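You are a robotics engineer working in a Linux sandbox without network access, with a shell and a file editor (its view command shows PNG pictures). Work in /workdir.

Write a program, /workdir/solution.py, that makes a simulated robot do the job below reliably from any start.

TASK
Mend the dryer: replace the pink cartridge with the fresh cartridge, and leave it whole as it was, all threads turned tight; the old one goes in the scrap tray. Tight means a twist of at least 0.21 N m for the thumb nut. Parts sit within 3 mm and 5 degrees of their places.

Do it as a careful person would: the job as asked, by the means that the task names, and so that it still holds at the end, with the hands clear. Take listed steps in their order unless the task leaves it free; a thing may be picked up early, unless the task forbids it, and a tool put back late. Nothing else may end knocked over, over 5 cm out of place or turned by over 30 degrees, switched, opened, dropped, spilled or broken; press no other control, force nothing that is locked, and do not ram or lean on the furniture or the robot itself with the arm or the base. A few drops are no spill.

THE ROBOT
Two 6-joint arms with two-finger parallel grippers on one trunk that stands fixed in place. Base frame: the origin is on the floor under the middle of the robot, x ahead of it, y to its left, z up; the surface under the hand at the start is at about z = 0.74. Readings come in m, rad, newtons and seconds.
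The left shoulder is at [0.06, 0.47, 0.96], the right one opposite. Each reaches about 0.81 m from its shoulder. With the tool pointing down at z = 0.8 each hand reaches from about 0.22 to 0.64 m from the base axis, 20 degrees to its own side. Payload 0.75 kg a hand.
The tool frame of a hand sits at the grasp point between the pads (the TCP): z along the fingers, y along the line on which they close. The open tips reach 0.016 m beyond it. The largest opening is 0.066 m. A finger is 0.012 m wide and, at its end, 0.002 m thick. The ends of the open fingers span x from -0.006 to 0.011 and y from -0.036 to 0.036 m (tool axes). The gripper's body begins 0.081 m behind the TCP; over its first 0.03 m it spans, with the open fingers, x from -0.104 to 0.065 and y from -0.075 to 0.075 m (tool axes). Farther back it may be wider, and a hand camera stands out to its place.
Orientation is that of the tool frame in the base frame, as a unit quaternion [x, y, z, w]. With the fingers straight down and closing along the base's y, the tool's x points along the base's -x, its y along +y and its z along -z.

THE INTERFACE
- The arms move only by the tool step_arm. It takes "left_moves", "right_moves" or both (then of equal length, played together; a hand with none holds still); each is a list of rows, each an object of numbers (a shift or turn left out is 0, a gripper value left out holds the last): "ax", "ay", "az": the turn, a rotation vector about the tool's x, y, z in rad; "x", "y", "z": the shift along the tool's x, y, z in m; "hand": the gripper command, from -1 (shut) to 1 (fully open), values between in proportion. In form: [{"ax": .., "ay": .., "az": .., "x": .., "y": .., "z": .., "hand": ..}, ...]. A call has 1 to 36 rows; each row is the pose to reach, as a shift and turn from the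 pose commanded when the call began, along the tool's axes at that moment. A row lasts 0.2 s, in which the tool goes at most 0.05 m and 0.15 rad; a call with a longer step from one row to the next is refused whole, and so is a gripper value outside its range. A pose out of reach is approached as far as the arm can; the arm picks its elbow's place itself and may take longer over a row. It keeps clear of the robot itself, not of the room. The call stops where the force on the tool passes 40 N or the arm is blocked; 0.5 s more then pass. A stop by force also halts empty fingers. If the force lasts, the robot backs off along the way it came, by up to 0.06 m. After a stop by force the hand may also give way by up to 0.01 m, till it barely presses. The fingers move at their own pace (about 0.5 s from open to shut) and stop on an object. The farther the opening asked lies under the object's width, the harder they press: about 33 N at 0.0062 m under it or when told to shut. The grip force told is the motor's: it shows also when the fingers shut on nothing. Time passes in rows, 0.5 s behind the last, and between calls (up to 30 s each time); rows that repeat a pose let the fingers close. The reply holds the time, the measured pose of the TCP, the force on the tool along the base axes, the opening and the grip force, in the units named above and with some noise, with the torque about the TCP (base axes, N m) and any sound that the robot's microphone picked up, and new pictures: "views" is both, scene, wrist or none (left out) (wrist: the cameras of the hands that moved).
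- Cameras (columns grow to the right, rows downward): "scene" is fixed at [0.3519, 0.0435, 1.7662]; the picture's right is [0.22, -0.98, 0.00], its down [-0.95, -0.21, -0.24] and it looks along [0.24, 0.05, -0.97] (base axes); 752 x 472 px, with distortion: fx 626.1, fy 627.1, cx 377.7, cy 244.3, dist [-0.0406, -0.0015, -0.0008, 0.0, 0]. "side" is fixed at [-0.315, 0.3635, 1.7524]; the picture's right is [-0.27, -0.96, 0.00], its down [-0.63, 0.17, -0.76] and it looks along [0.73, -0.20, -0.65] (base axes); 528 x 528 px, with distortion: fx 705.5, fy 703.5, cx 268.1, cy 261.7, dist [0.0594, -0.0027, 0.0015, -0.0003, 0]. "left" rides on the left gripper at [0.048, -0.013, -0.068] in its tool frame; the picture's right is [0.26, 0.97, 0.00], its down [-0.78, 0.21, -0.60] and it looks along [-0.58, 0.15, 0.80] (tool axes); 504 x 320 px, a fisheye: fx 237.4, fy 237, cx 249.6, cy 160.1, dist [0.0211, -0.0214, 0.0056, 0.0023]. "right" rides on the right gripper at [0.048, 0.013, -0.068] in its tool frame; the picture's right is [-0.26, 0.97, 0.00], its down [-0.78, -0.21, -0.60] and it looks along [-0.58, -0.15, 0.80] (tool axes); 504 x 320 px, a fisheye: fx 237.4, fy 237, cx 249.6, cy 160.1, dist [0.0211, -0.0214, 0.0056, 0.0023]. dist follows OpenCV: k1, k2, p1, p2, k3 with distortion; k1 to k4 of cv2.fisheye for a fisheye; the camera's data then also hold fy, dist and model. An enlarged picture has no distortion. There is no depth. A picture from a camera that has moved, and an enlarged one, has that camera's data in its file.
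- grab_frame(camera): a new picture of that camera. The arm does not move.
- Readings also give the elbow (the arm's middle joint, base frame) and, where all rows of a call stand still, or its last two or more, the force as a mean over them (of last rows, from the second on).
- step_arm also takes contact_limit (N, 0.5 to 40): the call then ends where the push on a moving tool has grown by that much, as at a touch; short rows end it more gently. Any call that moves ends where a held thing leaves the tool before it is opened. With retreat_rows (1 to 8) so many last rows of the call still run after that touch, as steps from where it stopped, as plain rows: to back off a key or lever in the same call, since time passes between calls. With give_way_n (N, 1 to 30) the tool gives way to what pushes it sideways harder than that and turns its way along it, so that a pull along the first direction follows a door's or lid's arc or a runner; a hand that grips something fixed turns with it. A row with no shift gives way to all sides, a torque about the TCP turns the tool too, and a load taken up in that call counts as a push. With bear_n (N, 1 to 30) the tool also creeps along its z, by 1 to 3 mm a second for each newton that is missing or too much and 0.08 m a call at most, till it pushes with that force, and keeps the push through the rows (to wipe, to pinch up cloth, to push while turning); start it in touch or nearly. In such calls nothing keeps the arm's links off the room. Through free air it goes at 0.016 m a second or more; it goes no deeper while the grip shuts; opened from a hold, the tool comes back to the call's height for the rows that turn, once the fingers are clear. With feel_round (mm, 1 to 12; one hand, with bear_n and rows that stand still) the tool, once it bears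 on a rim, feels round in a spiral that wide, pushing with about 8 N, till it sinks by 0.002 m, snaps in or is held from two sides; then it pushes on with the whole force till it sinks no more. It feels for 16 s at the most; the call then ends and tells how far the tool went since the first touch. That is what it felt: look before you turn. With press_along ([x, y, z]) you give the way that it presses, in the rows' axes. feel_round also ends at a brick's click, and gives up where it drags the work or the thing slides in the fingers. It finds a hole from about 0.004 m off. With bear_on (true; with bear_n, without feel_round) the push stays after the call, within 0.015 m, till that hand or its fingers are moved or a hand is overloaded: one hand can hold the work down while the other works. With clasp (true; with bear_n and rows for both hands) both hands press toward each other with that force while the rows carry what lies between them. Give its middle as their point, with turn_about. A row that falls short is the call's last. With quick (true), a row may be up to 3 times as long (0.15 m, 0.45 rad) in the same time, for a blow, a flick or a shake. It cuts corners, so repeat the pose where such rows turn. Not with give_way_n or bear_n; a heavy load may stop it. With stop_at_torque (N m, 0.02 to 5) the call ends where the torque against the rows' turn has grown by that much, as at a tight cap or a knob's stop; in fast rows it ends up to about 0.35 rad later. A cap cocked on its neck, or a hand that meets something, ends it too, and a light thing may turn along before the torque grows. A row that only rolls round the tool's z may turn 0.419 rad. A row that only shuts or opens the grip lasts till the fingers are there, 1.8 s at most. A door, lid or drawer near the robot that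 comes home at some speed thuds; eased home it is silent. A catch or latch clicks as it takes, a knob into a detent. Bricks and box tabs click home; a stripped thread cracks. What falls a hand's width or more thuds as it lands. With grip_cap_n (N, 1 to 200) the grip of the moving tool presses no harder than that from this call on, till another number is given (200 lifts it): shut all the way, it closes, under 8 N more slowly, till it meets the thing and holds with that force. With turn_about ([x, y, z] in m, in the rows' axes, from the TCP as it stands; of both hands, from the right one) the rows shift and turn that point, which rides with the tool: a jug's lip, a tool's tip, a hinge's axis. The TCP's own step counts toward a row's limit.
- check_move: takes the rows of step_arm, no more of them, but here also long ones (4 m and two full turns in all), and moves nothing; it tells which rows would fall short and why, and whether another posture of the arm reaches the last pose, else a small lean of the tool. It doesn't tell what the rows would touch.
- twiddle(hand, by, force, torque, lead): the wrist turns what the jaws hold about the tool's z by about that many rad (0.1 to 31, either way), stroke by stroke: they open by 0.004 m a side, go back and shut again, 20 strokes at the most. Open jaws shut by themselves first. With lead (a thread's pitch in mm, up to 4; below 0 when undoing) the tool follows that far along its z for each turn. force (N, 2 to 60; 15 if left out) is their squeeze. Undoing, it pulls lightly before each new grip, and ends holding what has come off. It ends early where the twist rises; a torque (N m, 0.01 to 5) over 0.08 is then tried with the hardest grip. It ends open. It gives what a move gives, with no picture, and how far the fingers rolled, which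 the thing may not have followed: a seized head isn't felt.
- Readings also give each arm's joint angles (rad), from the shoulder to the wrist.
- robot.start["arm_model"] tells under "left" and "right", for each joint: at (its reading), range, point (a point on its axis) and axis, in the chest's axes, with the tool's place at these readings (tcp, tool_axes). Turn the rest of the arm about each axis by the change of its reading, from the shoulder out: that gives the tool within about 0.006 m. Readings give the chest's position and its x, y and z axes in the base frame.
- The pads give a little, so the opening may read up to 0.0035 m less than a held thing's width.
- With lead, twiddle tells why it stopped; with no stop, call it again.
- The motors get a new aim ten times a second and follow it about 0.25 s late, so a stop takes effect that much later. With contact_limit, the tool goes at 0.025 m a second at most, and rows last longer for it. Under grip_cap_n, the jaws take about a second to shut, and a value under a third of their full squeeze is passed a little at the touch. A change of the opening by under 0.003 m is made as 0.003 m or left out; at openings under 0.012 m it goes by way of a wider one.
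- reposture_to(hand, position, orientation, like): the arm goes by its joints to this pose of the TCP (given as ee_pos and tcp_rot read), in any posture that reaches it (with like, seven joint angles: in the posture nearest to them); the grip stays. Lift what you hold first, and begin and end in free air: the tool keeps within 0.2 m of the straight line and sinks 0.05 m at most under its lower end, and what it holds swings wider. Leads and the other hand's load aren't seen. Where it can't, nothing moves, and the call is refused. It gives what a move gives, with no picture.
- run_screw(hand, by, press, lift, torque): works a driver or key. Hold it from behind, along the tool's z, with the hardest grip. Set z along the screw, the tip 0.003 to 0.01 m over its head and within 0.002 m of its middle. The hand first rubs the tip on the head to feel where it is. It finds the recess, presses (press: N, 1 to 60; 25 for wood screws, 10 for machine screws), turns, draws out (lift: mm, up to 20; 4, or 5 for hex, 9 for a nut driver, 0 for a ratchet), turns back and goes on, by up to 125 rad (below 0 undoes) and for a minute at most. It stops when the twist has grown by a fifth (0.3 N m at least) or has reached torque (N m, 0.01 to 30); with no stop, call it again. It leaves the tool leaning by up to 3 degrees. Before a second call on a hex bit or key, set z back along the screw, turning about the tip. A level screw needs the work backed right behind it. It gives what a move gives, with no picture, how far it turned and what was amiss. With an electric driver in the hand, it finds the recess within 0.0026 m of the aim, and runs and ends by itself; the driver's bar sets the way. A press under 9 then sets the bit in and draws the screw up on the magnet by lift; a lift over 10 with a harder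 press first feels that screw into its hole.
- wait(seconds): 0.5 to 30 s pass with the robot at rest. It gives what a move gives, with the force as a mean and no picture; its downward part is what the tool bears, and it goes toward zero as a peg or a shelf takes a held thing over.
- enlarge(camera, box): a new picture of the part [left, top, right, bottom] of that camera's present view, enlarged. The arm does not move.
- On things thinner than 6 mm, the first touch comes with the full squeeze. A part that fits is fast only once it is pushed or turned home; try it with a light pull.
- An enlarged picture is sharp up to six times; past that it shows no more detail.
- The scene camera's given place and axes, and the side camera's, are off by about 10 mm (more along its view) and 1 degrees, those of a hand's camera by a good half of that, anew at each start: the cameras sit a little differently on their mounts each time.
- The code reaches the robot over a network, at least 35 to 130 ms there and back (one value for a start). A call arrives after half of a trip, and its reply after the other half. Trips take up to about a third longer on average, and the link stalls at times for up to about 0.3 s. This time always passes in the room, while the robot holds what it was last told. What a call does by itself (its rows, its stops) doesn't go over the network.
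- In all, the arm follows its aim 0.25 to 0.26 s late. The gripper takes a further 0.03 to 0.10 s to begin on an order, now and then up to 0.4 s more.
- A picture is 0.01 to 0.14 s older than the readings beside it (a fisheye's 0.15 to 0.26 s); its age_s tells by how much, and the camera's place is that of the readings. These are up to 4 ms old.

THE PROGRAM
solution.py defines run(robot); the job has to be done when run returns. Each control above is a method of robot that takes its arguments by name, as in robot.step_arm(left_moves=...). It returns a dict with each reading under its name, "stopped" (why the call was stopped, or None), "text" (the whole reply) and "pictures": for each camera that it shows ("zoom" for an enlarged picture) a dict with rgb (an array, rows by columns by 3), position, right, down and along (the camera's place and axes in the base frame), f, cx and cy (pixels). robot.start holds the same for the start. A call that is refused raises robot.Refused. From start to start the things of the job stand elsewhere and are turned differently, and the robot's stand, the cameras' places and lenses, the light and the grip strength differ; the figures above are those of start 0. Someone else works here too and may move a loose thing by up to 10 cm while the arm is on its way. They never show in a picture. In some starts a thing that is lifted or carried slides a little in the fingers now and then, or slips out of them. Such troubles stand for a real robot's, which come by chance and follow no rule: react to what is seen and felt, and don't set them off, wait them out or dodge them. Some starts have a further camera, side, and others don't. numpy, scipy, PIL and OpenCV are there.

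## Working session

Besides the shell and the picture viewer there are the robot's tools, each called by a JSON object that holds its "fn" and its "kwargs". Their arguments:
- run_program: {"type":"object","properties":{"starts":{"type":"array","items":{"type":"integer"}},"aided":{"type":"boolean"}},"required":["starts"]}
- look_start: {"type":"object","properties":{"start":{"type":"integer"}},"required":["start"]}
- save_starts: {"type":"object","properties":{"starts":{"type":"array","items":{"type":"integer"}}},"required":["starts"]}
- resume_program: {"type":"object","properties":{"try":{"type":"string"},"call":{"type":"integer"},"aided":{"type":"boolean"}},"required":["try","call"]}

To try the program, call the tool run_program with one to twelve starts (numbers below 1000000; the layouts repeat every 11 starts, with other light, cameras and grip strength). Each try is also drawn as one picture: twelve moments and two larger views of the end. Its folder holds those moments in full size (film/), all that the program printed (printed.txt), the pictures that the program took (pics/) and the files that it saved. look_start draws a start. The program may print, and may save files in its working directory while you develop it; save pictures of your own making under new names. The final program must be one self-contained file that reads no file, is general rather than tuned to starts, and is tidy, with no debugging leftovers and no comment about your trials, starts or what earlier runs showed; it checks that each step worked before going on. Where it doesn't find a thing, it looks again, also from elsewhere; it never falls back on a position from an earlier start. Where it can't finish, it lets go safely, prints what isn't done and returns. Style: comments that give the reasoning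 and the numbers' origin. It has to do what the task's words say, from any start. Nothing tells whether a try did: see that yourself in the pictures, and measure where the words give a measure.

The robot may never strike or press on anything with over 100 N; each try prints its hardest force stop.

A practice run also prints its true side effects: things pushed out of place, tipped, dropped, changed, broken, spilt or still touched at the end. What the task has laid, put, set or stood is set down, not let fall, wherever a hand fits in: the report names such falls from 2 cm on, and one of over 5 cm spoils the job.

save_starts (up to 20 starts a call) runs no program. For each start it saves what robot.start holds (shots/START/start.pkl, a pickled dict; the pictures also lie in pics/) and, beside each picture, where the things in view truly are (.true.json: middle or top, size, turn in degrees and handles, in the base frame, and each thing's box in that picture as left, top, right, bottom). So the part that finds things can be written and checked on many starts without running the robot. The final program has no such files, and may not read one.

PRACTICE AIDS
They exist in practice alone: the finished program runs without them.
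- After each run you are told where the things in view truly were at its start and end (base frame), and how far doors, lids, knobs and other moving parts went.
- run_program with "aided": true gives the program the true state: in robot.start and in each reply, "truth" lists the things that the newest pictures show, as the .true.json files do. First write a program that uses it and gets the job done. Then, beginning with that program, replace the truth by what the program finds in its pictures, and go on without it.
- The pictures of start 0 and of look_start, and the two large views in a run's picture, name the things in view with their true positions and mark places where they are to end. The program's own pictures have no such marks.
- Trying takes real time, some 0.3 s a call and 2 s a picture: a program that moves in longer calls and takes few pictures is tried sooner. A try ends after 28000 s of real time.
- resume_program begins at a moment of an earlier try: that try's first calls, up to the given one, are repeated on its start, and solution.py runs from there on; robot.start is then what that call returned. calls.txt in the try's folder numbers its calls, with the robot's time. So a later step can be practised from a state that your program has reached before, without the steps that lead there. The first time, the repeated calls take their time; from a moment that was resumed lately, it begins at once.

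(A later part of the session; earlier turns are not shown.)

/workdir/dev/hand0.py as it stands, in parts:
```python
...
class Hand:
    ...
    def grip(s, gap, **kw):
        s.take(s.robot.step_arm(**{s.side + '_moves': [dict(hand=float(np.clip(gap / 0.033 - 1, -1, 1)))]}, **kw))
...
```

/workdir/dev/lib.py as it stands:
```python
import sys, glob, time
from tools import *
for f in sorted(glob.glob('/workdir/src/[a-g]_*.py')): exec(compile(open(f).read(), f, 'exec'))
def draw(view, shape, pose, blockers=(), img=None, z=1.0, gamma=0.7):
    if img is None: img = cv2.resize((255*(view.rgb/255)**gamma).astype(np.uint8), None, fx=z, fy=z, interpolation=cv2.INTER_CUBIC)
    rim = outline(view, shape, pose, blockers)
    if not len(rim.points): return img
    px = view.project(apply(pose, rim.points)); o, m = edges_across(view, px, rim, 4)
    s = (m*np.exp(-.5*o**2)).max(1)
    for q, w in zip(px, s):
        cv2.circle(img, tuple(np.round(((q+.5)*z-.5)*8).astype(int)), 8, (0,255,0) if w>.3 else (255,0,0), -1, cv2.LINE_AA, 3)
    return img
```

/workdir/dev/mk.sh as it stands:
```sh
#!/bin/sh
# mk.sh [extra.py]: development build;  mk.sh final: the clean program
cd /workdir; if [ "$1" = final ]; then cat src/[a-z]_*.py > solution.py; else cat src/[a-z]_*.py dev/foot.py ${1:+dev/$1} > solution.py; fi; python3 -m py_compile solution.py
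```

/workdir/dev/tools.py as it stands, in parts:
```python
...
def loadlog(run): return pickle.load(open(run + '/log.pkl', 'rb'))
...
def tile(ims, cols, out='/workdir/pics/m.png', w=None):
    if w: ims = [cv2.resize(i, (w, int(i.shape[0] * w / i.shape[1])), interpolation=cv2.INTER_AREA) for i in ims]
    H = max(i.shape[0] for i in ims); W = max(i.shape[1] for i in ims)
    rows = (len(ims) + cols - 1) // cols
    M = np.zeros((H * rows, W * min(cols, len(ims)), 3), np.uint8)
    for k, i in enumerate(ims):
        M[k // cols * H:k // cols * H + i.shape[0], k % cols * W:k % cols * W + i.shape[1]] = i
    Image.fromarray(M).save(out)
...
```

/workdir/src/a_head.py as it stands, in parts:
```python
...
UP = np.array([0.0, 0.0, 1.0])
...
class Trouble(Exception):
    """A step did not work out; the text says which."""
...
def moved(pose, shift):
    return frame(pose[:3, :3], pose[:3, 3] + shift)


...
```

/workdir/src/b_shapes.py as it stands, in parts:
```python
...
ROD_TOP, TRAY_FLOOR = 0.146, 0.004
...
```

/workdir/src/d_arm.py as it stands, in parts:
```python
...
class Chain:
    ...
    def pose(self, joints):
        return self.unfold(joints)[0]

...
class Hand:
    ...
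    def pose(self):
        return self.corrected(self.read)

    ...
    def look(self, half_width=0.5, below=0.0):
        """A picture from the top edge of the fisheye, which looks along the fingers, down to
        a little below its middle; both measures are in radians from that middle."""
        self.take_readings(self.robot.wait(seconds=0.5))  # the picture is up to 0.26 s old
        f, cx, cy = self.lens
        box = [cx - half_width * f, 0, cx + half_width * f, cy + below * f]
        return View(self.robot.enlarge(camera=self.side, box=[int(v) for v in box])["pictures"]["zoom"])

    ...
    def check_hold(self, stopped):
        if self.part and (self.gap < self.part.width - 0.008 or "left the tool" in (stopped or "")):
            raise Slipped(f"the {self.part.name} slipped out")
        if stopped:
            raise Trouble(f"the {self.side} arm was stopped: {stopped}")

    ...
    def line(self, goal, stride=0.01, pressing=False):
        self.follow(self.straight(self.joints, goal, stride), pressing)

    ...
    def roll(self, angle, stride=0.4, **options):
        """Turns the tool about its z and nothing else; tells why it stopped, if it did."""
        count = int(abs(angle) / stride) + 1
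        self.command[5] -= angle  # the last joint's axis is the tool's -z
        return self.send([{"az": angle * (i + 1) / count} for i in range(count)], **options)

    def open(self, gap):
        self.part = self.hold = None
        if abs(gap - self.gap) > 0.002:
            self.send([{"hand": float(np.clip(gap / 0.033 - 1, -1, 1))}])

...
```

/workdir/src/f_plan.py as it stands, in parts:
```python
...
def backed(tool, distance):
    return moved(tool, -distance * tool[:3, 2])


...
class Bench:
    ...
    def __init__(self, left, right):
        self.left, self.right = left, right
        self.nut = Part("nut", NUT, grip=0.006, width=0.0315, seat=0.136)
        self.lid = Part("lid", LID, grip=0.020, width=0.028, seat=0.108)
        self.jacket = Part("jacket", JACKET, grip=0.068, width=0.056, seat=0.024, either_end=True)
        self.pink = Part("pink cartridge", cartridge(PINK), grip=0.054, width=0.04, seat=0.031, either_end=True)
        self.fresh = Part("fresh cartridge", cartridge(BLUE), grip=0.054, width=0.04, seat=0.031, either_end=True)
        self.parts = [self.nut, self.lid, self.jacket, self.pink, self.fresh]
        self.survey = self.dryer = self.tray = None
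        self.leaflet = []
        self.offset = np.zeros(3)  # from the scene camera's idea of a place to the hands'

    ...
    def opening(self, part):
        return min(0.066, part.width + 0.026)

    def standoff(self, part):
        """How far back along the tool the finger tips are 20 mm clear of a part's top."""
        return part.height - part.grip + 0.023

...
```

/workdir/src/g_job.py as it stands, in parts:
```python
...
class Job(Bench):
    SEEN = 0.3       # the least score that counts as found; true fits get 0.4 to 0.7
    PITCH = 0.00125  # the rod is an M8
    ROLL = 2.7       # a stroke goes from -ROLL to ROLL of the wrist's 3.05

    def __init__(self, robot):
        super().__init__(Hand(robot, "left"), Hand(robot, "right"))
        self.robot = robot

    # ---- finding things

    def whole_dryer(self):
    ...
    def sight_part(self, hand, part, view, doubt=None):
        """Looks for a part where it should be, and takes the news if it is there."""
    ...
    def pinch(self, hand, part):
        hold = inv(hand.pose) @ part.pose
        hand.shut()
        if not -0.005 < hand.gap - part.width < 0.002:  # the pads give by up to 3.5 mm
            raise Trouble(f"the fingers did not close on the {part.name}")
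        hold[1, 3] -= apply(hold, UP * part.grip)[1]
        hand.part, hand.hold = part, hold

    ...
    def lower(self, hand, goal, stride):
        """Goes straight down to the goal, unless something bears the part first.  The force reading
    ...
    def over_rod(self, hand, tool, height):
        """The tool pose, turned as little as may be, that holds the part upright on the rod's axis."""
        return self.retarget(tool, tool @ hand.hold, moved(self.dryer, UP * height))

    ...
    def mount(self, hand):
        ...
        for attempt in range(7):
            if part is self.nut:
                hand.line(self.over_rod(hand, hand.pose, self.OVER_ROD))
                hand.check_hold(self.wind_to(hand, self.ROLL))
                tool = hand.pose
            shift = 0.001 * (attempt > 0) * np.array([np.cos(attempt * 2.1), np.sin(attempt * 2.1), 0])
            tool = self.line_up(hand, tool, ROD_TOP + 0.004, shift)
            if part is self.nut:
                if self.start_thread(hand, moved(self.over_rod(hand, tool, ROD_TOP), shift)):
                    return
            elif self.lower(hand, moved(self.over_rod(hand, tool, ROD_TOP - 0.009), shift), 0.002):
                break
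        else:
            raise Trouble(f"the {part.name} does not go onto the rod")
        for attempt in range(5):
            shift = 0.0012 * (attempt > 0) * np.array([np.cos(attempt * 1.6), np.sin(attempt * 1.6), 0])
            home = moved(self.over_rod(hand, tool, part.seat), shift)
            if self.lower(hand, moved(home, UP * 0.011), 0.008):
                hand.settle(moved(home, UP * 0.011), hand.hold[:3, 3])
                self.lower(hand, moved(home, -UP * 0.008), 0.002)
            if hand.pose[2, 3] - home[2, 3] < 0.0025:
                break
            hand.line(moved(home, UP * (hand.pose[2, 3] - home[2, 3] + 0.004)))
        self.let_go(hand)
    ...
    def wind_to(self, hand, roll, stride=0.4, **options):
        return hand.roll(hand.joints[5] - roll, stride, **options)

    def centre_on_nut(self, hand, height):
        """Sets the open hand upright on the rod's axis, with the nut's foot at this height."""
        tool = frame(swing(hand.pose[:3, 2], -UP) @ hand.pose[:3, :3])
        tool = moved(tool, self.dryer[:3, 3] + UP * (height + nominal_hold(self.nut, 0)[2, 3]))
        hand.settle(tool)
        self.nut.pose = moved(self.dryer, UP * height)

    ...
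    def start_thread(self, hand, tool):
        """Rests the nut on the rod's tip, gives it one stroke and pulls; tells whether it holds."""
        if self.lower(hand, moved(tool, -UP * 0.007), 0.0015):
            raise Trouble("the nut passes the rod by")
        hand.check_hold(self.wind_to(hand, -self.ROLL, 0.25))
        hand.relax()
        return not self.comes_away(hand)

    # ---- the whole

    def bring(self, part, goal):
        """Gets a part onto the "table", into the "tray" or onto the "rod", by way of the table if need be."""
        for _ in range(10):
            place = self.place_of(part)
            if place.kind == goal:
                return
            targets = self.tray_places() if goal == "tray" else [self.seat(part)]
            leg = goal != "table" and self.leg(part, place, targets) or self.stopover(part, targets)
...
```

```bash
cd /workdir && cat > dev/ed.py <<'E'
def sub(p,a,b):
    p='/workdir/src/'+p if '/' not in p else p
    s=open(p).read(); assert s.count(a)==1,(p,a,s.count(a)); open(p,'w').write(s.replace(a,b))
def between(p,a,b,new):
    """replace from the start of a up to (not including) b"""
    p='/workdir/src/'+p if '/' not in p else p
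    s=open(p).read(); assert s.count(a)==1,(p,a,s.count(a)); i=s.index(a); j=s.index(b,i+1) if b else len(s); open(p,'w').write(s[:i]+new+s[j:])
E
cd dev && python3 - <<'E'
from ed import *
sub('g_job.py','''    # ---- the whole
''','''    def regrip_nut(self, hand):
        """Winds the open hand back for a new stroke.  Tells the wrist's friction, read as it ran free."""
        hand.open(self.nut.width + 0.012)
        hand.check_hold(self.wind_to(hand, self.ROLL))
        friction = abs(hand.torque[2])
        if not self.sight_part(hand, self.nut, hand.look()):
            raise Trouble("the nut is not to be seen on the rod")
        self.centre_on_nut(hand, self.nut.pose[2, 3] - self.dryer[2, 3])
        self.pinch(hand, self.nut)
        return friction

    def tighten(self, hand):
        """Runs the nut down until the twist rises, then on in small steps.  Its seat gives 0.3 N m
        a radian.  Near 0.4 N m the fingers ride over its corners; then they take a new grip."""
        frictions = []
        for _ in range(12):
            frictions.append(self.regrip_nut(hand))
            stopped = self.wind_to(hand, -self.ROLL, 0.25, stop_at_torque=0.2)
            if stopped and "torque" in stopped and self.nut.pose[2, 3] - self.dryer[2, 3] < self.nut.seat + 0.002:
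                break
        best = 0.0
        for _ in range(5):
            frictions.append(self.regrip_nut(hand))
            twists, gap = [0.0], hand.gap
            while len(twists) < 40 and hand.gap > gap - 0.0012 and twists[-1] > max(twists) - 0.1:
                hand.check_hold(hand.roll(0.07))
                twists.append(hand.torque[2] - np.median(frictions))
                best = max(best, np.mean(twists[-2:]))  # a single reading is 0.02 N m unsure
                if best > self.TIGHT:
                    return best
        return best

    # ---- the whole
''')
sub('g_job.py','''                if self.start_thread(hand, moved(self.over_rod(hand, tool, ROD_TOP), shift)):
                    return
''','''                if self.start_thread(hand, moved(self.over_rod(hand, tool, ROD_TOP), shift)):
                    part.pose, part.on_rod = moved(self.dryer, UP * (ROD_TOP - 0.005)), True
                    self.twist = self.tighten(hand)
                    hand.open(self.opening(part))
                    hand.line(backed(hand.pose, self.standoff(part)))
                    print("twist", self.twist)
                    return
''')
sub('g_job.py','''    ROLL = 2.7 ''','''    TIGHT = 0.33     # N m beyond friction: 0.21 is asked, and the gears may swallow a quarter
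    ROLL = 2.7 ''')
sub('g_job.py','''        if self.lower(hand, moved(tool, -UP * 0.007), 0.0015):''','''        if self.lower(hand, moved(tool, -UP * 0.012), 0.0015):''')
sub('f_plan.py','seat=0.136','seat=0.1355')
E
cd .. && dev/mk.sh
```

```text
(no output)
```

{"fn": "run_program", "kwargs": {"starts": [0,1,2,4,5,6]}}

```text
start 0: the program ran to its end; ended at 353 s after 219 calls; force stops 0; side effects: none; picture: runs/020_start0/film.png
truly, at the start (base frame, m): fresh cartridge middle [0.66, 0.149, 0.777], turned 43.0 degrees; clear jacket middle [0.556, 0.229, 0.809], turned -45.0 degrees; dryer lid middle [0.556, 0.229, 0.862], turned -45.0 degrees; thumb nut middle [0.556, 0.229, 0.884], turned -45.0 degrees; pink cartridge middle [0.556, 0.229, 0.808], turned -45.0 degrees; gel tray top [0.602, -0.074, 0.744], turned -33.0 degrees; leaflet middle [0.773, 0.352, 0.873], turned -54.0 degrees; safety goggles middle [0.45, 0.731, 0.777], turned -30.0 degrees
truly, at the end (base frame, m): fresh cartridge middle [0.66, 0.149, 0.777], turned 43.0 degrees; clear jacket middle [0.4, 0.315, 0.785], turned -45.0 degrees; dryer lid middle [0.42, 0.175, 0.754], turned -78.0 degrees; thumb nut middle [0.52, 0.38, 0.748], turned 112.0 degrees; pink cartridge middle [0.369, -0.023, 0.777], turned -70.0 degrees; gel tray top [0.602, -0.074, 0.744], turned -33.0 degrees; scrap tray middle [0.602, -0.074, 0.757], turned -33.0 degrees; safety goggles middle [0.45, 0.731, 0.777], turned -30.0 degrees
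Not done: the pink cartridge is not where it was
cpu 55

start 1: the program ran to its end; ended at 241 s after 161 calls; force stops 0; side effects: none; picture: runs/020_start1/film.png
truly, at the start (base frame, m): fresh cartridge middle [0.631, 0.107, 0.777], turned 78.0 degrees; clear jacket middle [0.556, 0.228, 0.809], turned -45.0 degrees; dryer lid middle [0.556, 0.228, 0.862], turned -45.0 degrees; thumb nut middle [0.556, 0.228, 0.884], turned -45.0 degrees; pink cartridge middle [0.556, 0.228, 0.808], turned -45.0 degrees; gel tray top [0.458, 0.056, 0.744], turned -7.0 degrees; scrap tray middle [0.458, 0.056, 0.757], turned -7.0 degrees; leaflet middle [0.728, 0.323, 0.873], turned -39.0 degrees
truly, at the end (base frame, m): fresh cartridge middle [0.631, 0.107, 0.777], turned 78.0 degrees; clear jacket middle [0.557, 0.228, 0.809], turned -45.0 degrees; dryer lid middle [0.396, 0.213, 0.754], turned -93.0 degrees; thumb nut middle [0.418, 0.34, 0.748], turned 86.0 degrees; pink cartridge middle [0.556, 0.228, 0.808], turned -45.0 degrees; gel tray top [0.458, 0.056, 0.744], turned -7.0 degrees; scrap tray middle [0.458, 0.056, 0.757], turned -7.0 degrees; leaflet middle [0.728, 0.323, 0.873], turned -39.0 degrees
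Not done: the lid is not where it was
cpu 29

start 2: the program ran to its end; ended at 249 s after 166 calls; force stops 0; side effects: none; picture: runs/020_start2/film.png
truly, at the start (base frame, m): fresh cartridge middle [0.654, 0.139, 0.777], turned -158.0 degrees; clear jacket middle [0.556, 0.228, 0.809], turned -45.0 degrees; dryer lid middle [0.556, 0.228, 0.862], turned -45.0 degrees; thumb nut middle [0.556, 0.228, 0.884], turned -45.0 degrees; pink cartridge middle [0.556, 0.228, 0.808], turned -45.0 degrees; gel tray top [0.596, -0.128, 0.744], turned -65.0 degrees; scrap tray middle [0.596, -0.128, 0.757], turned -65.0 degrees; leaflet middle [0.716, 0.435, 0.873], turned -40.0 degrees
truly, at the end (base frame, m): fresh cartridge middle [0.654, 0.139, 0.777], turned -158.0 degrees; clear jacket middle [0.438, 0.219, 0.768], turned -123.0 degrees; dryer lid middle [0.419, 0.154, 0.754], turned -63.0 degrees; thumb nut middle [0.477, 0.358, 0.748], turned 127.0 degrees; pink cartridge middle [0.556, 0.228, 0.808], turned -45.0 degrees; gel tray top [0.596, -0.128, 0.744], turned -65.0 degrees; leaflet middle [0.716, 0.435, 0.873], turned -40.0 degrees; safety goggles middle [0.45, 0.73, 0.777], turned -30.0 degrees
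Not done: the jacket slipped out
cpu 37

start 4: the program ran to its end; ended at 572 s after 416 calls; force stops 0; side effects: none; picture: runs/020_start4/film.png
truly, at the start (base frame, m): fresh cartridge middle [0.48, 0.187, 0.777], turned -4.0 degrees; clear jacket middle [0.486, 0.299, 0.809], turned -45.0 degrees; dryer lid middle [0.486, 0.299, 0.862], turned -45.0 degrees; thumb nut middle [0.486, 0.299, 0.884], turned -45.0 degrees; pink cartridge middle [0.486, 0.299, 0.808], turned -45.0 degrees; gel tray top [0.504, -0.008, 0.744], turned -64.0 degrees
truly, at the end (base frame, m): fresh cartridge middle [0.486, 0.299, 0.808], turned 38.0 degrees; clear jacket middle [0.487, 0.299, 0.809], turned -46.0 degrees; dryer lid middle [0.486, 0.299, 0.862], turned -46.0 degrees; thumb nut middle [0.558, 0.258, 0.748], turned -78.0 degrees; pink cartridge middle [0.497, 0.013, 0.781], turned -70.0 degrees; gel tray top [0.504, -0.009, 0.744], turned -64.0 degrees; leaflet middle [0.674, 0.347, 0.873], turned -48.0 degrees; scrap tray middle [0.504, -0.009, 0.757], turned -64.0 degrees
Not done: the nut is not to be seen on the rod
cpu 60

start 5: the program ran to its end; ended at 301 s after 190 calls; force stops 0; side effects: none; picture: runs/020_start5/film.png
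truly, at the start (base frame, m): fresh cartridge middle [0.69, 0.166, 0.777], turned -118.0 degrees; clear jacket middle [0.556, 0.228, 0.809], turned -45.0 degrees; dryer lid middle [0.556, 0.228, 0.862], turned -45.0 degrees; thumb nut middle [0.556, 0.228, 0.884], turned -45.0 degrees; pink cartridge middle [0.556, 0.228, 0.808], turned -45.0 degrees; gel tray top [0.496, -0.007, 0.744], turned 160.0 degrees; scrap tray middle [0.496, -0.007, 0.757], turned 160.0 degrees
truly, at the end (base frame, m): fresh cartridge middle [0.69, 0.166, 0.777], turned -118.0 degrees; clear jacket middle [0.441, 0.158, 0.785], turned -58.0 degrees; dryer lid middle [0.4, 0.28, 0.754], turned -49.0 degrees; thumb nut middle [0.502, 0.36, 0.748], turned -136.0 degrees; pink cartridge middle [0.557, 0.228, 0.808], turned -51.0 degrees; gel tray top [0.496, -0.007, 0.744], turned 160.0 degrees; leaflet middle [0.722, 0.409, 0.873], turned -44.0 degrees; scrap tray middle [0.496, -0.007, 0.757], turned 160.0 degrees
Not done: the pink cartridge slipped out
cpu 43

start 6: the program ran to its end; ended at 203 s after 125 calls; force stops 0; side effects: none; picture: runs/020_start6/film.png
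truly, at the start (base frame, m): fresh cartridge middle [0.598, 0.15, 0.777], turned -13.0 degrees; clear jacket middle [0.486, 0.299, 0.809], turned -45.0 degrees; dryer lid middle [0.486, 0.299, 0.862], turned -45.0 degrees; thumb nut middle [0.486, 0.299, 0.884], turned -45.0 degrees; pink cartridge middle [0.486, 0.299, 0.808], turned -45.0 degrees; gel tray top [0.518, -0.041, 0.744], turned -74.0 degrees; scrap tray middle [0.518, -0.041, 0.757], turned -74.0 degrees
truly, at the end (base frame, m): fresh cartridge middle [0.598, 0.15, 0.777], turned -13.0 degrees; clear jacket middle [0.486, 0.299, 0.809], turned -45.0 degrees; dryer lid middle [0.486, 0.299, 0.862], turned -48.0 degrees; thumb nut middle [0.36, 0.202, 0.748], turned 80.0 degrees; pink cartridge middle [0.486, 0.299, 0.808], turned -45.0 degrees; gel tray top [0.518, -0.041, 0.744], turned -74.0 degrees; leaflet middle [0.599, 0.446, 0.873], turned -35.0 degrees; scrap tray middle [0.518, -0.041, 0.757], turned -74.0 degrees
Not done: the lid slipped out
cpu 23
```

```bash
cd /workdir && for s in 0 1 2; do echo "== $s"; grep -E "^\[|STOP|SOUND|stopover|sight_hold|sight_part|lower|Not" runs/020_start$s/out.txt | cut -c1-150 | tail -n 22; done
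```

```text
== 0
    [154] sight_part -> True jacket [-0.1 -0.1 23.3] tilt 0.2 err [-1.2 -2.   0.   1.1 -3.6 -0.3] 
    [161] sight_part -> True jacket [-0.2  0.  23.3] tilt 0.3 err [-1.5 -2.4  0.2  1.1 -3.7 -0.7] 
    [165] sight_hold -> None pinch [ 1.6 -0.1 10.9] tilt [-8.3  0.2] gap 54.5 
[165 t261] set_down L table[400.  320.  740.1]
    [168] sight_hold -> None pinch [ 1.7 -0.1 10.9] tilt [-8.4  0.2] gap 54.5 
    [175] lower -> False foot [-153.8   86.8   -1.2] tilt [-0.3  0.3] 
    [180] sight_part -> True jacket [-153.3   86.8   -0.1] tilt 0.0 err [ 1.9 -1.8  0.9  1.  -2.9  0. ] 
[180 t280] bring pink tray
    [180] stopover -> Leg(3.36 left lean 5 table[420.   40.  740.1])  (9s)
[180 t280] pick L pink 0.0873
    [183] sight_part -> True pink [-0.9  0.2 32.6] tilt 0.2 err [-0.6 -2.  -1.3  1.2 -3.7 -0.3] 
    [189] sight_part -> True pink [-0.8  0.2 32.4] tilt 0.3 err [-1.3 -2.1 -0.4  1.1 -3.7 -0.4] 
    [194] sight_hold -> None pinch [ 2.7 -0.2 13.3] tilt [-4.6  0.1] gap 39.0 
    [197] sight_hold -> None pinch [ 2.7 -0.2 13.3] tilt [-4.6  0.1] gap 39.0 
[197 t313] set_down L table[420.   40.  740.1]
    [200] sight_hold -> None pinch [ 2.7 -0.2 13.3] tilt [-4.6  0.1] gap 39.0 
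    [205] lower -> False foot [-132.6 -194.2    1.2] tilt [-0.6  0.4] 
    [210] sight_part -> True pink [-133.  -194.5    0.2] tilt 0.1 err [-0.1 -2.2 -2.3 -0.3 -3.5 -0.4] 
[212 t342] pick R pink 0.4363
    [218] sight_part -> False pink [-133.  -194.5    0.2] tilt 0.1 err [0. 0. 0. 0. 0. 0.] 
[219 t352] search R pink
Not done: the pink cartridge is not where it was
== 1
    [9] stopover -> Leg(1.60 left lean 0 table[420.  340.  740.1])  
[9 t19] pick L nut 0.0000
    [13] sight_part -> True nut [  1.   -0.1 135.1] tilt 0.2 err [-0.6 -1.  -3.7  6.8 -0.7 -1.2] 
    [24] sight_part -> True nut [  1.   -0.3 135.1] tilt 0.4 err [-1.  -0.9 -3.5  6.8 -0.7 -1.9] 
[24 t39] unscrew L [555.3 227.8 894.3]
    [112] sight_hold -> None pinch [-1.3  0.1 13.5] tilt [ 2.1 -1. ] gap 30.8 
[112 t164] set_down L table[420.  340.  740.1]
    [117] sight_hold -> None pinch [-1.3  0.1 13.5] tilt [ 2.1 -0.9] gap 30.8 
    [123] lower -> False foot [-134.   111.8   -2.1] tilt [-0.1 -0. ] 
    [128] sight_part -> True nut [-134.9  112.5    0. ] tilt 0.1 err [ 8.2 -5.2 -5.4 12.9 11.3 -2.6] 
[128 t190] bring lid table
    [128] stopover -> Leg(3.31 left lean 0 table[400.  220.  740.1])  (9s)
[128 t190] pick L lid 0.0000
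    [132] sight_part -> True lid [ -0.1   0.  108.3] tilt 0.4 err [-1.3 -0.9 -3.8  6.8 -0.9 -1.5] 
    [138] sight_part -> True lid [ -0.3   0.  108.4] tilt 0.2 err [-1.8 -1.  -3.3  6.7 -1.2 -2. ] 
    [146] sight_hold -> None pinch [ 2.9 -0.2 11.8] tilt [0.2 0.2] gap 25.5 
[146 t221] set_down L table[400.  220.  740.1]
    [149] sight_hold -> None pinch [ 2.9 -0.1 11.9] tilt [0.2 0. ] gap 25.5 
    [156] lower -> False foot [-150.7  -10.9    1.8] tilt [-0.8  0.4] 
    [161] sight_part -> False lid [-148.8  -11.     0. ] tilt 0.0 err [ 8.2 -5.2 -5.4 12.9 11.3 -2.6] 
[161 t241] search L lid
Not done: the lid is not where it was
== 2
    [109] lower -> False foot [-75.7 128.   -1.4] tilt [0.  0.1] 
    [114] sight_part -> True nut [-76.6 128.1  -0. ] tilt 0.0 err [ 2.6  0.  -1.   1.9 -1.4 -0.3] 
[114 t169] bring lid table
    [114] stopover -> Leg(1.40 left lean 0 table[420.  160.  740.4])  (7s)
[114 t169] pick L lid 0.0000
    [118] sight_part -> True lid [ -0.   -0.1 108. ] tilt 0.3 err [ 1.6  0.4 -2.1  2.1 -2.5 -0. ] 
    [126] sight_part -> True lid [ -0.   -0.1 107.9] tilt 0.3 err [ 1.1  0.2 -1.7  1.9 -2.6 -0.2] 
    [130] sight_hold -> None pinch [ 3.  -0.1 12.3] tilt [-0.1 -0.2] gap 25.5 
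    [133] sight_hold -> None pinch [ 3.  -0.1 12.3] tilt [-0.1 -0.2] gap 25.4 
[133 t197] set_down L table[420.  160.  740.4]
    [136] sight_hold -> None pinch [ 2.9 -0.1 12.4] tilt [-0.2 -0. ] gap 25.4 
    [143] lower -> False foot [-135.   -72.7    0.8] tilt [-0.3  0.3] 
    [148] sight_part -> True lid [-135.1  -72.9    0.1] tilt 0.1 err [ 3.1  0.4 -1.7  0.9 -2.5 -0.3] 
[148 t214] bring jacket table
    [148] stopover -> Leg(1.85 left lean 5 table[380.  280.  740.4])  (6s)
[148 t214] pick L jacket 0.0873
    [152] sight_part -> True jacket [-0.2  0.1 23.4] tilt 0.1 err [ 1.1  0.2 -1.3  1.9 -2.5 -0.4] 
    [161] sight_part -> True jacket [-0.1  0.1 23.3] tilt 0.2 err [ 0.6 -0.1 -1.2  1.8 -2.6 -0.9] 
    [165] sight_hold -> None pinch [ 3.3 -0.1 14. ] tilt [-4.5  0.1] gap 54.6 
[165 t244] set_down L table[380.  280.  740.4]
   [166] STOP stopped in row 15 (left hand): the held thing left the tool; the commanded pose is now the measured one
Not done: the jacket slipped out
```

```bash
cd /workdir && for s in 4 5 6; do echo "== $s"; grep -E "^\[|STOP|SOUND|stopover|sight_hold|sight_part|lower|comes|line_up|Not" runs/020_start$s/out.txt | cut -c1-150 | tail -n $((s==4?62:16)); done
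```

```text
== 4
[180 t278] set_down L tray[491.2  10.8 744. ]
    [183] sight_hold -> None pinch [ 2.  -0.1 12.7] tilt [-9.9 -0.1] gap 39.0 
    [187] lower -> False foot [   8.1 -287.1    6.4] tilt [-0.6  0.6] 
    [192] sight_part -> True pink [   9.1 -287.8    4.1] tilt 0.0 err [ 1.2 -2.8 -3.9  1.7  0.  -1.9] 
[192 t296] bring fresh rod
[192 t296] pick L fresh 0.0000
    [195] sight_part -> True fresh [  -6.8 -111.2    0.4] tilt 0.0 err [ 0.8 -0.6 -3.6  1.2  0.5 -1.8] 
    [201] sight_part -> True fresh [  -6.8 -111.2    0. ] tilt 0.0 err [ 0.7 -0.4 -2.3  1.   0.5 -1.9] 
    [206] sight_hold -> None pinch [ 2.7 -0.1 11.3] tilt [-0.  -0.1] gap 38.7 
    [209] sight_hold -> None pinch [ 2.6 -0.1 11.3] tilt [-0.  -0.1] gap 38.7 
[209 t316] mount L
    [212] sight_hold -> None pinch [ 2.6 -0.1 11.3] tilt [-0.  0.] gap 38.7 
    [223] sight_hold -> None pinch [ 2.6 -0.1 11.3] tilt [-0. -0.] gap 38.7 
    [227] sight_hold -> None pinch [ 2.6 -0.1 11.3] tilt [-0. -0.] gap 38.7 
    [227] line_up -> [488.8 295.8 955.3] foot [  0.2  -0.3 150.9] tilt [0.  0.1] 
    [234] lower -> True foot [ -1.3   0.4 137.5] tilt [ 0.2 -0.2] 
    [244] lower -> True foot [-1.1  0.5 43. ] tilt [ 0.2 -0.1] 
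    [252] lower -> False foot [ 0.   0.5 31.6] tilt [-0.1  0.1] 
    [257] sight_part -> True fresh [-0.2  0.4 33.4] tilt 0.5 err [ 0.5 -0.8 -0.8  0.9  0.4 -1.7] 
[257 t372] bring jacket rod
[257 t372] pick L jacket 0.0000
    [260] sight_part -> True jacket [-105.8  263.5    0.3] tilt 0.0 err [ 2.6  0.1 -1.1  0.4  1.6 -2.1] 
    [264] sight_part -> True jacket [-105.4  263.6   -0.1] tilt 0.1 err [ 2.1  0.1  0.3  0.1  1.5 -2.1] 
    [271] sight_hold -> None pinch [ 3.5  0.  11.8] tilt [ 0.1 -0.1] gap 54.2 
[271 t391] mount L
    [274] sight_hold -> None pinch [ 3.6 -0.  11.7] tilt [-0.   0.3] gap 54.2 
    [280] sight_hold -> None pinch [ 3.7  0.1 12.5] tilt [-0.6 -0.1] gap 54.2 
    [284] sight_hold -> None pinch [ 3.7  0.1 12.5] tilt [-0.5 -0.1] gap 54.2 
    [284] line_up -> [489.5 295.3 970.5] foot [  0.2  -0.1 149.2] tilt [-0.1  0.1] 
    [290] lower -> True foot [ -0.8   0.5 137.4] tilt [0.1 0.1] 
    [301] lower -> True foot [-0.6  1.  32.9] tilt [ 0.3 -0.3] 
    [311] lower -> False foot [ 2.1 -0.5 23. ] tilt [-0.4  0.1] 
    [316] sight_part -> True jacket [ 3.9 -1.4 22.6] tilt 2.5 err [ 0.  -0.6 -0.6  1.   0.4 -1.8] 
[316 t444] bring lid rod
[316 t444] pick L lid 0.0000
    [320] sight_part -> True lid [-144.3  -16.6    0.2] tilt 0.0 err [ 2.3 -0.5 -1.   0.8  0.9 -2. ] 
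    [324] sight_part -> True lid [-144.2  -16.5    0.1] tilt 0.1 err [ 2.2 -0.6 -0.7  0.8  0.5 -2.1] 
    [328] sight_hold -> None pinch [ 2.7  0.  11.8] tilt [-0.1  0.4] gap 25.3 
[328 t460] mount L
    [331] sight_hold -> None pinch [ 2.8  0.  11.7] tilt [-0.1  0.4] gap 25.3 
    [341] sight_hold -> None pinch [ 2.8  0.  11.8] tilt [-0.1  0.6] gap 25.3 
    [345] sight_hold -> None pinch [ 2.7  0.  11.8] tilt [-0.2  0.5] gap 25.3 
    [345] line_up -> [488.8 295.5 921.8] foot [ -0.1   0.3 149.3] tilt [ 0.2 -0.2] 
    [351] lower -> True foot [ -1.2   0.2 134.8] tilt [ 0.2 -0.1] 
    [353] lower -> True foot [ -0.9  -0.1 117.4] tilt [-0.1  0. ] 
    [366] lower -> False foot [  0.8  -0.4 107.6] tilt [-0.2  0.1] 
    [371] sight_part -> True lid [  0.3  -0.2 108.4] tilt 0.8 err [ 0.4 -0.6 -1.1  1.   0.4 -1.7] 
[371 t510] bring nut rod
[371 t510] pick L nut 0.0000
    [375] sight_part -> True nut [-106.1  123.2   -0. ] tilt 0.0 err [ 2.1 -0.5  0.3  0.5  1.5 -2. ] 
    [379] sight_part -> True nut [-105.7  123.3    0. ] tilt 0.0 err [ 1.7 -0.6  0.2  0.6  1.4 -2. ] 
    [389] sight_hold -> None pinch [-1.9  0.  12.2] tilt [ 0.8 -0.1] gap 30.5 
[389 t533] mount L
    [392] sight_hold -> None pinch [-2.   0.1 12.4] tilt [ 0.9 -0.2] gap 30.5 
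    [402] sight_hold -> None pinch [-2.   0.  12.4] tilt [ 0.8 -0.1] gap 30.5 
    [402] line_up -> [487.5 295.3 908.4] foot [ -0.    0.5 151. ] tilt [ 0.  -0.1] 
[402 t551] start_thread L [487.5 295.3 904.4]
    [408] lower -> False foot [  1.3  -1.1 145.1] tilt [-0.4  0.2] 
    [412] comes_away -> False foot [ -0.   -4.7 147.3] tilt [-0.1  1. ] 
[412 t566] tighten L
    [416] sight_part -> False nut [  0.   0. 141.] tilt 0.0 err [-0.4  0.  -0.6  0.9  0.7 -1.9] 
Not done: the nut is not to be seen on the rod
== 5
[141 t226] bring jacket table
    [141] stopover -> Leg(2.13 left lean 5 table[440.  160.  740.1])  (7s)
[141 t226] pick L jacket 0.0873
    [145] sight_part -> True jacket [-0.6  0.4 23.6] tilt 0.2 err [-0.1 -0.7  0.8 -2.1 -0.5  0.6] 
    [151] sight_part -> True jacket [-0.4  0.3 23.6] tilt 0.5 err [-0.3 -0.4  0.8 -2.1 -0.8  0.8] 
    [157] sight_hold -> None pinch [ 1.9  0.1 11.4] tilt [-4.1  0.2] gap 54.5 
[157 t256] set_down L table[440.  160.  740.1]
    [160] sight_hold -> None pinch [ 1.8  0.1 11.9] tilt [-4.3  0.1] gap 54.5 
    [167] lower -> False foot [-115.2  -69.4   -0.3] tilt [-0.5  0.4] 
    [172] sight_part -> True jacket [-115.2  -69.5   -0. ] tilt 0.1 err [-0.2 -0.2  1.4 -1.8  0.4  0.8] 
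[172 t276] bring pink tray
[172 t276] pick L pink 0.1745
    [175] sight_part -> True pink [-1.1  0.4 32.7] tilt 0.3 err [ 0.2 -0.3  0.5 -2.1 -0.5  0.8] 
    [181] sight_part -> True pink [-0.9  0.4 32.7] tilt 0.2 err [ 0.7 -0.   1.8 -1.8 -0.   0.9] 
   [190] STOP stopped in row 9 (left hand): the held thing left the tool; the commanded pose is now the measured one
Not done: the pink cartridge slipped out
== 6
    [68] comes_away -> False foot [  0.1   0.1 140. ] tilt [0.2 0.1] 
    [77] comes_away -> False foot [  0.5  -0.1 141.3] tilt [-0.5  0.1] 
    [85] comes_away -> False foot [ -0.    0.1 142. ] tilt [ 0.3 -0.3] 
    [92] comes_away -> True foot [ -2.5   2.1 145.6] tilt [ 0.7 -0.4] 
    [95] sight_hold -> None pinch [ 0.3  0.1 14.5] tilt [ 0.9 -0.7] gap 30.9 
[95 t152] set_down L table[360.  200.  740.1]
    [100] sight_hold -> None pinch [ 0.2  0.1 14.5] tilt [ 1.2 -0.8] gap 30.9 
    [108] lower -> False foot [-124.6  -98.2   -1.4] tilt [-0.3  0.2] 
    [113] sight_part -> True nut [-124.9  -98.2   -0.1] tilt 0.0 err [ 1.7 -1.7  0.1  0.1  1.2 -0.5] 
[113 t179] bring lid table
    [113] stopover -> Leg(1.54 left lean 0 table[360.  380.  740.1])  (5s)
[113 t179] pick L lid 0.0000
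    [117] sight_part -> True lid [ -0.1  -0.1 108. ] tilt 0.3 err [ 0.6 -1.  -0.9 -0.1  0.5 -0.3] 
    [123] sight_part -> True lid [ -0.1  -0.1 107.9] tilt 0.3 err [ 0.4 -1.3 -0.6 -0.3  0.4 -0.3] 
   [125] STOP stopped in row 8 (left hand): the held thing left the tool; the commanded pose is now the measured one
Not done: the lid slipped out
```

```bash
cd /workdir/dev && python3 - <<'E'
from tools import *
for run,n in (('020_start2',166),('020_start5',190),('020_start6',125)):
    log=loadlog('/workdir/runs/'+run)
    for e in log[n-2:n+1]:
        r=e['rep']
        if 'left_ee_pos' in r: print(run,e['n'],e['name'],len(e['kw'].get('left_moves',[])),r['left_ee_pos'],r['left_ft_force'],r['left_finger_gap'],r['left_gripper_force'],r['clock'])
    print([k for k in r if k[:4] not in('left','righ')], r['text'][-230:])
ims=[np.array(Image.open('/workdir/runs/%s/film.png'%r).convert('RGB'))[600:,:640] for r in ('020_start0','020_start2','020_start5','020_start6')]
tile(ims,2)
E
```

```text
020_start2 164 wait 0 [0.556, 0.2309, 0.9782] [-14.1, 8.0, -4.7] 0.0546 30.0 244.0
020_start2 166 step_arm 15 [0.3813, 0.2748, 0.8441] [-2.8, 1.3, -0.7] 0.0 23.2 249.4
['stopped', 'text', 'clock', 'chest position', 'chest axes', 'stopped in row 15 (left hand)', 'pictures'] z of: [2.967, -2.967]
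chest position: [-0.0001, -0.0001, 0.96]
chest axes: [[1.0, 0.0, 0.0], [0.0, 1.0, 0.0], [0.0, 0.0, 1.0]]
stopped in row 15 (left hand): the held thing left the tool; the commanded pose is now the measured one
020_start5 188 step_arm 2 [0.5558, 0.2297, 0.8369] [1.8, -1.6, -4.5] 0.0656 0.1 296.2
020_start5 189 step_arm 1 [0.5563, 0.2287, 0.838] [8.0, -3.9, 0.2] 0.0392 31.8 297.7
020_start5 190 step_arm 17 [0.5544, 0.2303, 0.8985] [-6.5, 3.3, 0.3] 0.0073 32.1 300.6
['stopped', 'text', 'clock', 'chest position', 'chest axes', 'stopped in row 9 (left hand)', 'pictures']  of: [2.967, -2.967]
chest position: [0.0004, 0.0, 0.96]
chest axes: [[1.0, 0.0, -0.0002], [0.0, 1.0, 0.0], [0.0002, 0.0, 1.0]]
stopped in row 9 (left hand): the held thing left the tool; the commanded pose is now the measured one
020_start6 124 step_arm 1 [0.4877, 0.2979, 0.8799] [5.0, -1.4, 6.9] 0.0252 32.8 200.5
020_start6 125 step_arm 8 [0.4844, 0.2982, 0.9283] [2.2, -0.8, 0.4] 0.0 24.3 203.2
['stopped', 'text', 'clock', 'chest position', 'chest axes', 'stopped in row 8 (left hand)', 'pictures'] 's z of: [2.967, -2.967]
chest position: [0.0, -0.0001, 0.9599]
chest axes: [[1.0, 0.0, 0.0], [0.0, 1.0, 0.0], [0.0, 0.0, 1.0]]
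stopped in row 8 (left hand): the held thing left the tool; the commanded pose is now the measured one
```

View /workdir/pics/m.png

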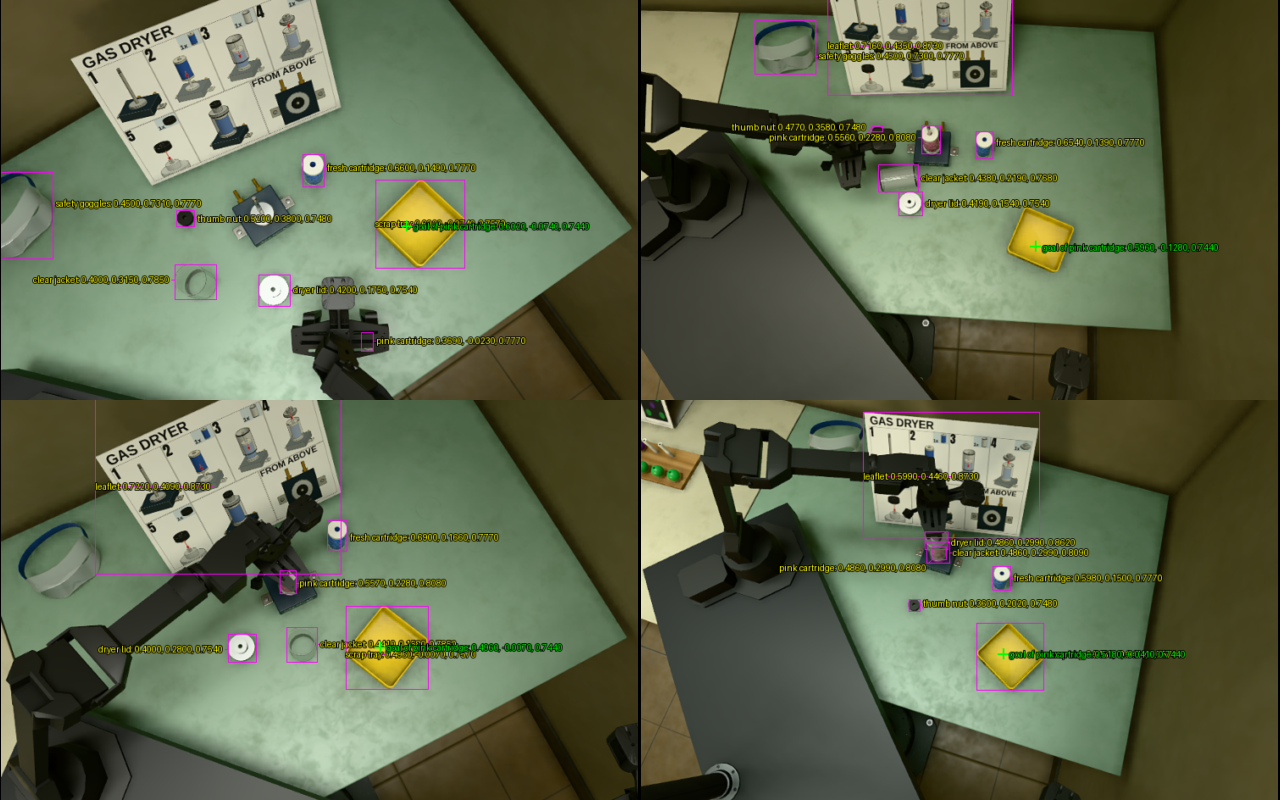

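```bash
cd /workdir/dev && grep -E "fit" ../runs/020_start1/out.txt | tail -n 9; python3 - <<'E'
from tools import *
ims=[cv2.imread('/workdir/runs/%s/dbg/%03d.jpg'%a)[...,::-1] for a in (('020_start1',128),('020_start1',161),('020_start4',379),('020_start4',389),('020_start4',402),('020_start4',316))]
tile(ims,3)
E
python3 jl.py 020_start4 374 413
```

```text
      [117] fit nut 0.56 [-0.   0.1  0.   0.1]
      [128] fit nut 0.36 [-0.6  0.7 -0.8 13.6]
      [132] fit base 0.65 [ 0.  -0.7 -0.5  0.4]
      [132] fit lid 0.39 [ 0.1  0.3 -0.5  0.6]
      [138] fit base 0.60 [ 0.5 -0.4  0.3  0.3]
      [138] fit lid 0.46 [-0.1 -0.1 -0.1  0.3]
      [146] fit lid 0.48 [ 0.  -0.7 -0.3  0.2]
      [149] fit lid 0.59 [ 0.1 -0.1  0.1  0.2]
      [161] fit lid 0.10 [ -4.7 -10.8  -1.9   5. ]
376  3 dq   -0.3   47.2   16.8   -0.2  -49.4    1.3 | lag   -5.6   12.7    0.7   -4.4    2.0    3.9 | F    2.4   -0.7    3.5
377  4 dq   -2.0   74.1    0.2    1.1  -57.8   -5.5 | lag   -3.7    8.1   -2.1  -12.0   -5.5   12.9 | F   -4.0    0.1    2.7
380  2 dq    0.1    1.7   -3.5  -13.8   -0.8   10.0 | lag   -3.7   -8.9   -4.9   -2.3   -4.7    5.4 | F   -1.4    0.3   -3.7
381  2 dq    2.8   -1.0   -8.2    1.2    2.9    1.9 | lag    1.0  -12.3   -0.7    3.4   -5.6   -5.5 | F   -2.5    0.9   -3.7
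382  2 dq   -0.1   -4.3   -0.6    1.3   -1.4    0.8 | lag   -7.9  -11.7    5.0    7.7   -6.4  -10.1 | F    4.2   -1.0   -4.9
383  2 dq   -3.8    0.1   -0.0   16.5   -1.6  -22.2 | lag   -5.3  -11.8   10.0   -5.4   -4.8    8.5 | F    5.2   -1.3   -4.3
384  2 dq    0.4   -0.9    6.4   -7.2   -2.7    8.6 | lag    3.4    6.2    7.7   -9.2    1.3   13.6 | F    3.2    0.8    2.2
385  2 dq    2.5    2.9   -1.1   -5.7    4.8    9.4 | lag    2.6    4.3    8.8   -7.5   -1.7    8.7 | F   -0.7    1.1    2.1
386  1 dq   -0.4    1.6    0.5    4.3    7.7   -2.1 | lag    3.0    2.7    8.3  -11.8   -9.4   10.8 | F   -0.2    0.0    1.9
387  4 dq    0.0  -57.3    0.5   -2.1   54.8    0.2 | lag    3.3  -12.4    3.0  -10.4   -2.8   14.7 | F    4.7    0.1   -5.7
390 12 dq  130.4  113.8 -789.7   -0.7  706.7 -358.7 | lag    6.0   -0.5    6.7   -1.9  -16.9   -2.8 | F   -9.6    2.7   -0.9
393  6 dq   97.2  -17.6   31.9   -1.7  -31.2   87.2 | lag    6.7  -23.4   13.2    0.9   -9.5   10.3 | F   10.8   -4.1   -0.7
394  2 dq    3.7   -8.5    8.8    1.6    7.5    5.6 | lag    4.0  -21.2    7.1    2.6   -8.4    4.7 | F    2.8   -1.1   -2.4
395  7 dq    0.8   -0.8    0.6    3.0   -2.8 2680.7 | lag    3.1  -21.3    7.9    0.0   -7.7    9.8 | F    6.4   -1.6   -1.2
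396  2 dq   -0.7   -0.5   31.2   -2.9  -64.8    1.5 | lag   -4.0    2.8    5.0    1.5   -3.8   -1.4 | F    2.3   -1.7    2.0
397  2 dq   -0.1   -0.2    1.0    0.0   -0.8   -0.1 | lag   -6.0    4.7   -2.2    5.8    1.2   -3.8 | F    0.1    0.2    1.7
398  2 dq   -3.9    2.1   -2.4    8.6    4.6   -8.8 | lag   -4.0    4.5   -7.3    1.5    1.8    2.4 | F   -7.1    2.1   -0.1
399  2 dq   -0.2    1.9   -9.1   -0.1    9.2   -0.0 | lag    5.2    2.7   -5.2   -2.7   -4.3   11.5 | F   -9.3    4.1   -1.5
400  2 dq    2.9   -1.9    0.3   -6.3   -4.7    7.0 | lag    4.5  -18.5   -0.2   -0.8   -6.3    9.0 | F    5.5   -1.7   -2.7
403  2 dq    0.3    1.0   -2.5    0.2   -6.6    6.5 | lag    4.1    6.5    4.3    3.4   -4.9   11.2 | F   -0.7    0.3    2.1
404  2 dq    1.0    1.6    4.1   -0.1   -3.7    3.6 | lag    3.1    6.7    2.7    3.5   -1.1    7.5 | F   -0.6    1.4    3.1
405  2 dq    0.1    8.1   -0.6    8.1    8.7    0.8 | lag    3.1    0.4    5.7   -1.8   -7.8    6.7 | F   -3.9    1.3    1.1
406  2 dq   -0.3   -3.5    6.7   -3.8  -17.2   -0.9 | lag   -5.1  -16.1    7.2   -2.4   -6.0   -1.6 | F    8.5   -3.6    0.3
407  2 dq   -0.2    0.6   -0.2    0.1   -2.4   -0.3 | lag   -4.9    9.5    9.4   -2.4   -7.7   -1.5 | F    0.8   -1.0    9.2
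408  2 dq    0.1    0.4   -0.7   -0.0    0.3    0.1 | lag   -5.0   10.9   12.3   -2.4  -12.1   -1.7 | F    0.8   -0.8    8.6
409 22 dq    3.8    0.3   -0.6    1.3   -5.3 -5393.9 | lag   -8.5   10.6   13.0   -4.4   -6.8  -12.3 | F   -0.2   -1.4    8.6
410  2 dq    0.4   -0.7    0.4   -0.9   -1.6    0.7 | lag    0.2   -6.0    4.0   -0.7   -6.7    4.8 | F    5.2   -1.7    3.8
411  2 dq   -0.7   -1.2   -4.7    1.3   18.6   -1.0 | lag    1.0  -24.5   -3.5   -2.0   -8.3    5.9 | F   -0.4    0.0   -4.6
412  2 dq    1.2   -0.7    0.9   -2.7   -5.7    2.1 | lag   -0.4   -5.4    2.5    0.7   -1.2    5.6 | F    0.8   -0.7    0.8
413  1 dq    0.1    0.1   -0.2   -0.2    4.6    0.2 | lag   -0.5   -5.4    2.7    1.0   -5.8    5.4 | F   -3.3    1.8    0.5
[0.4 0.4 1.5 0.  1.2 2.7]
```

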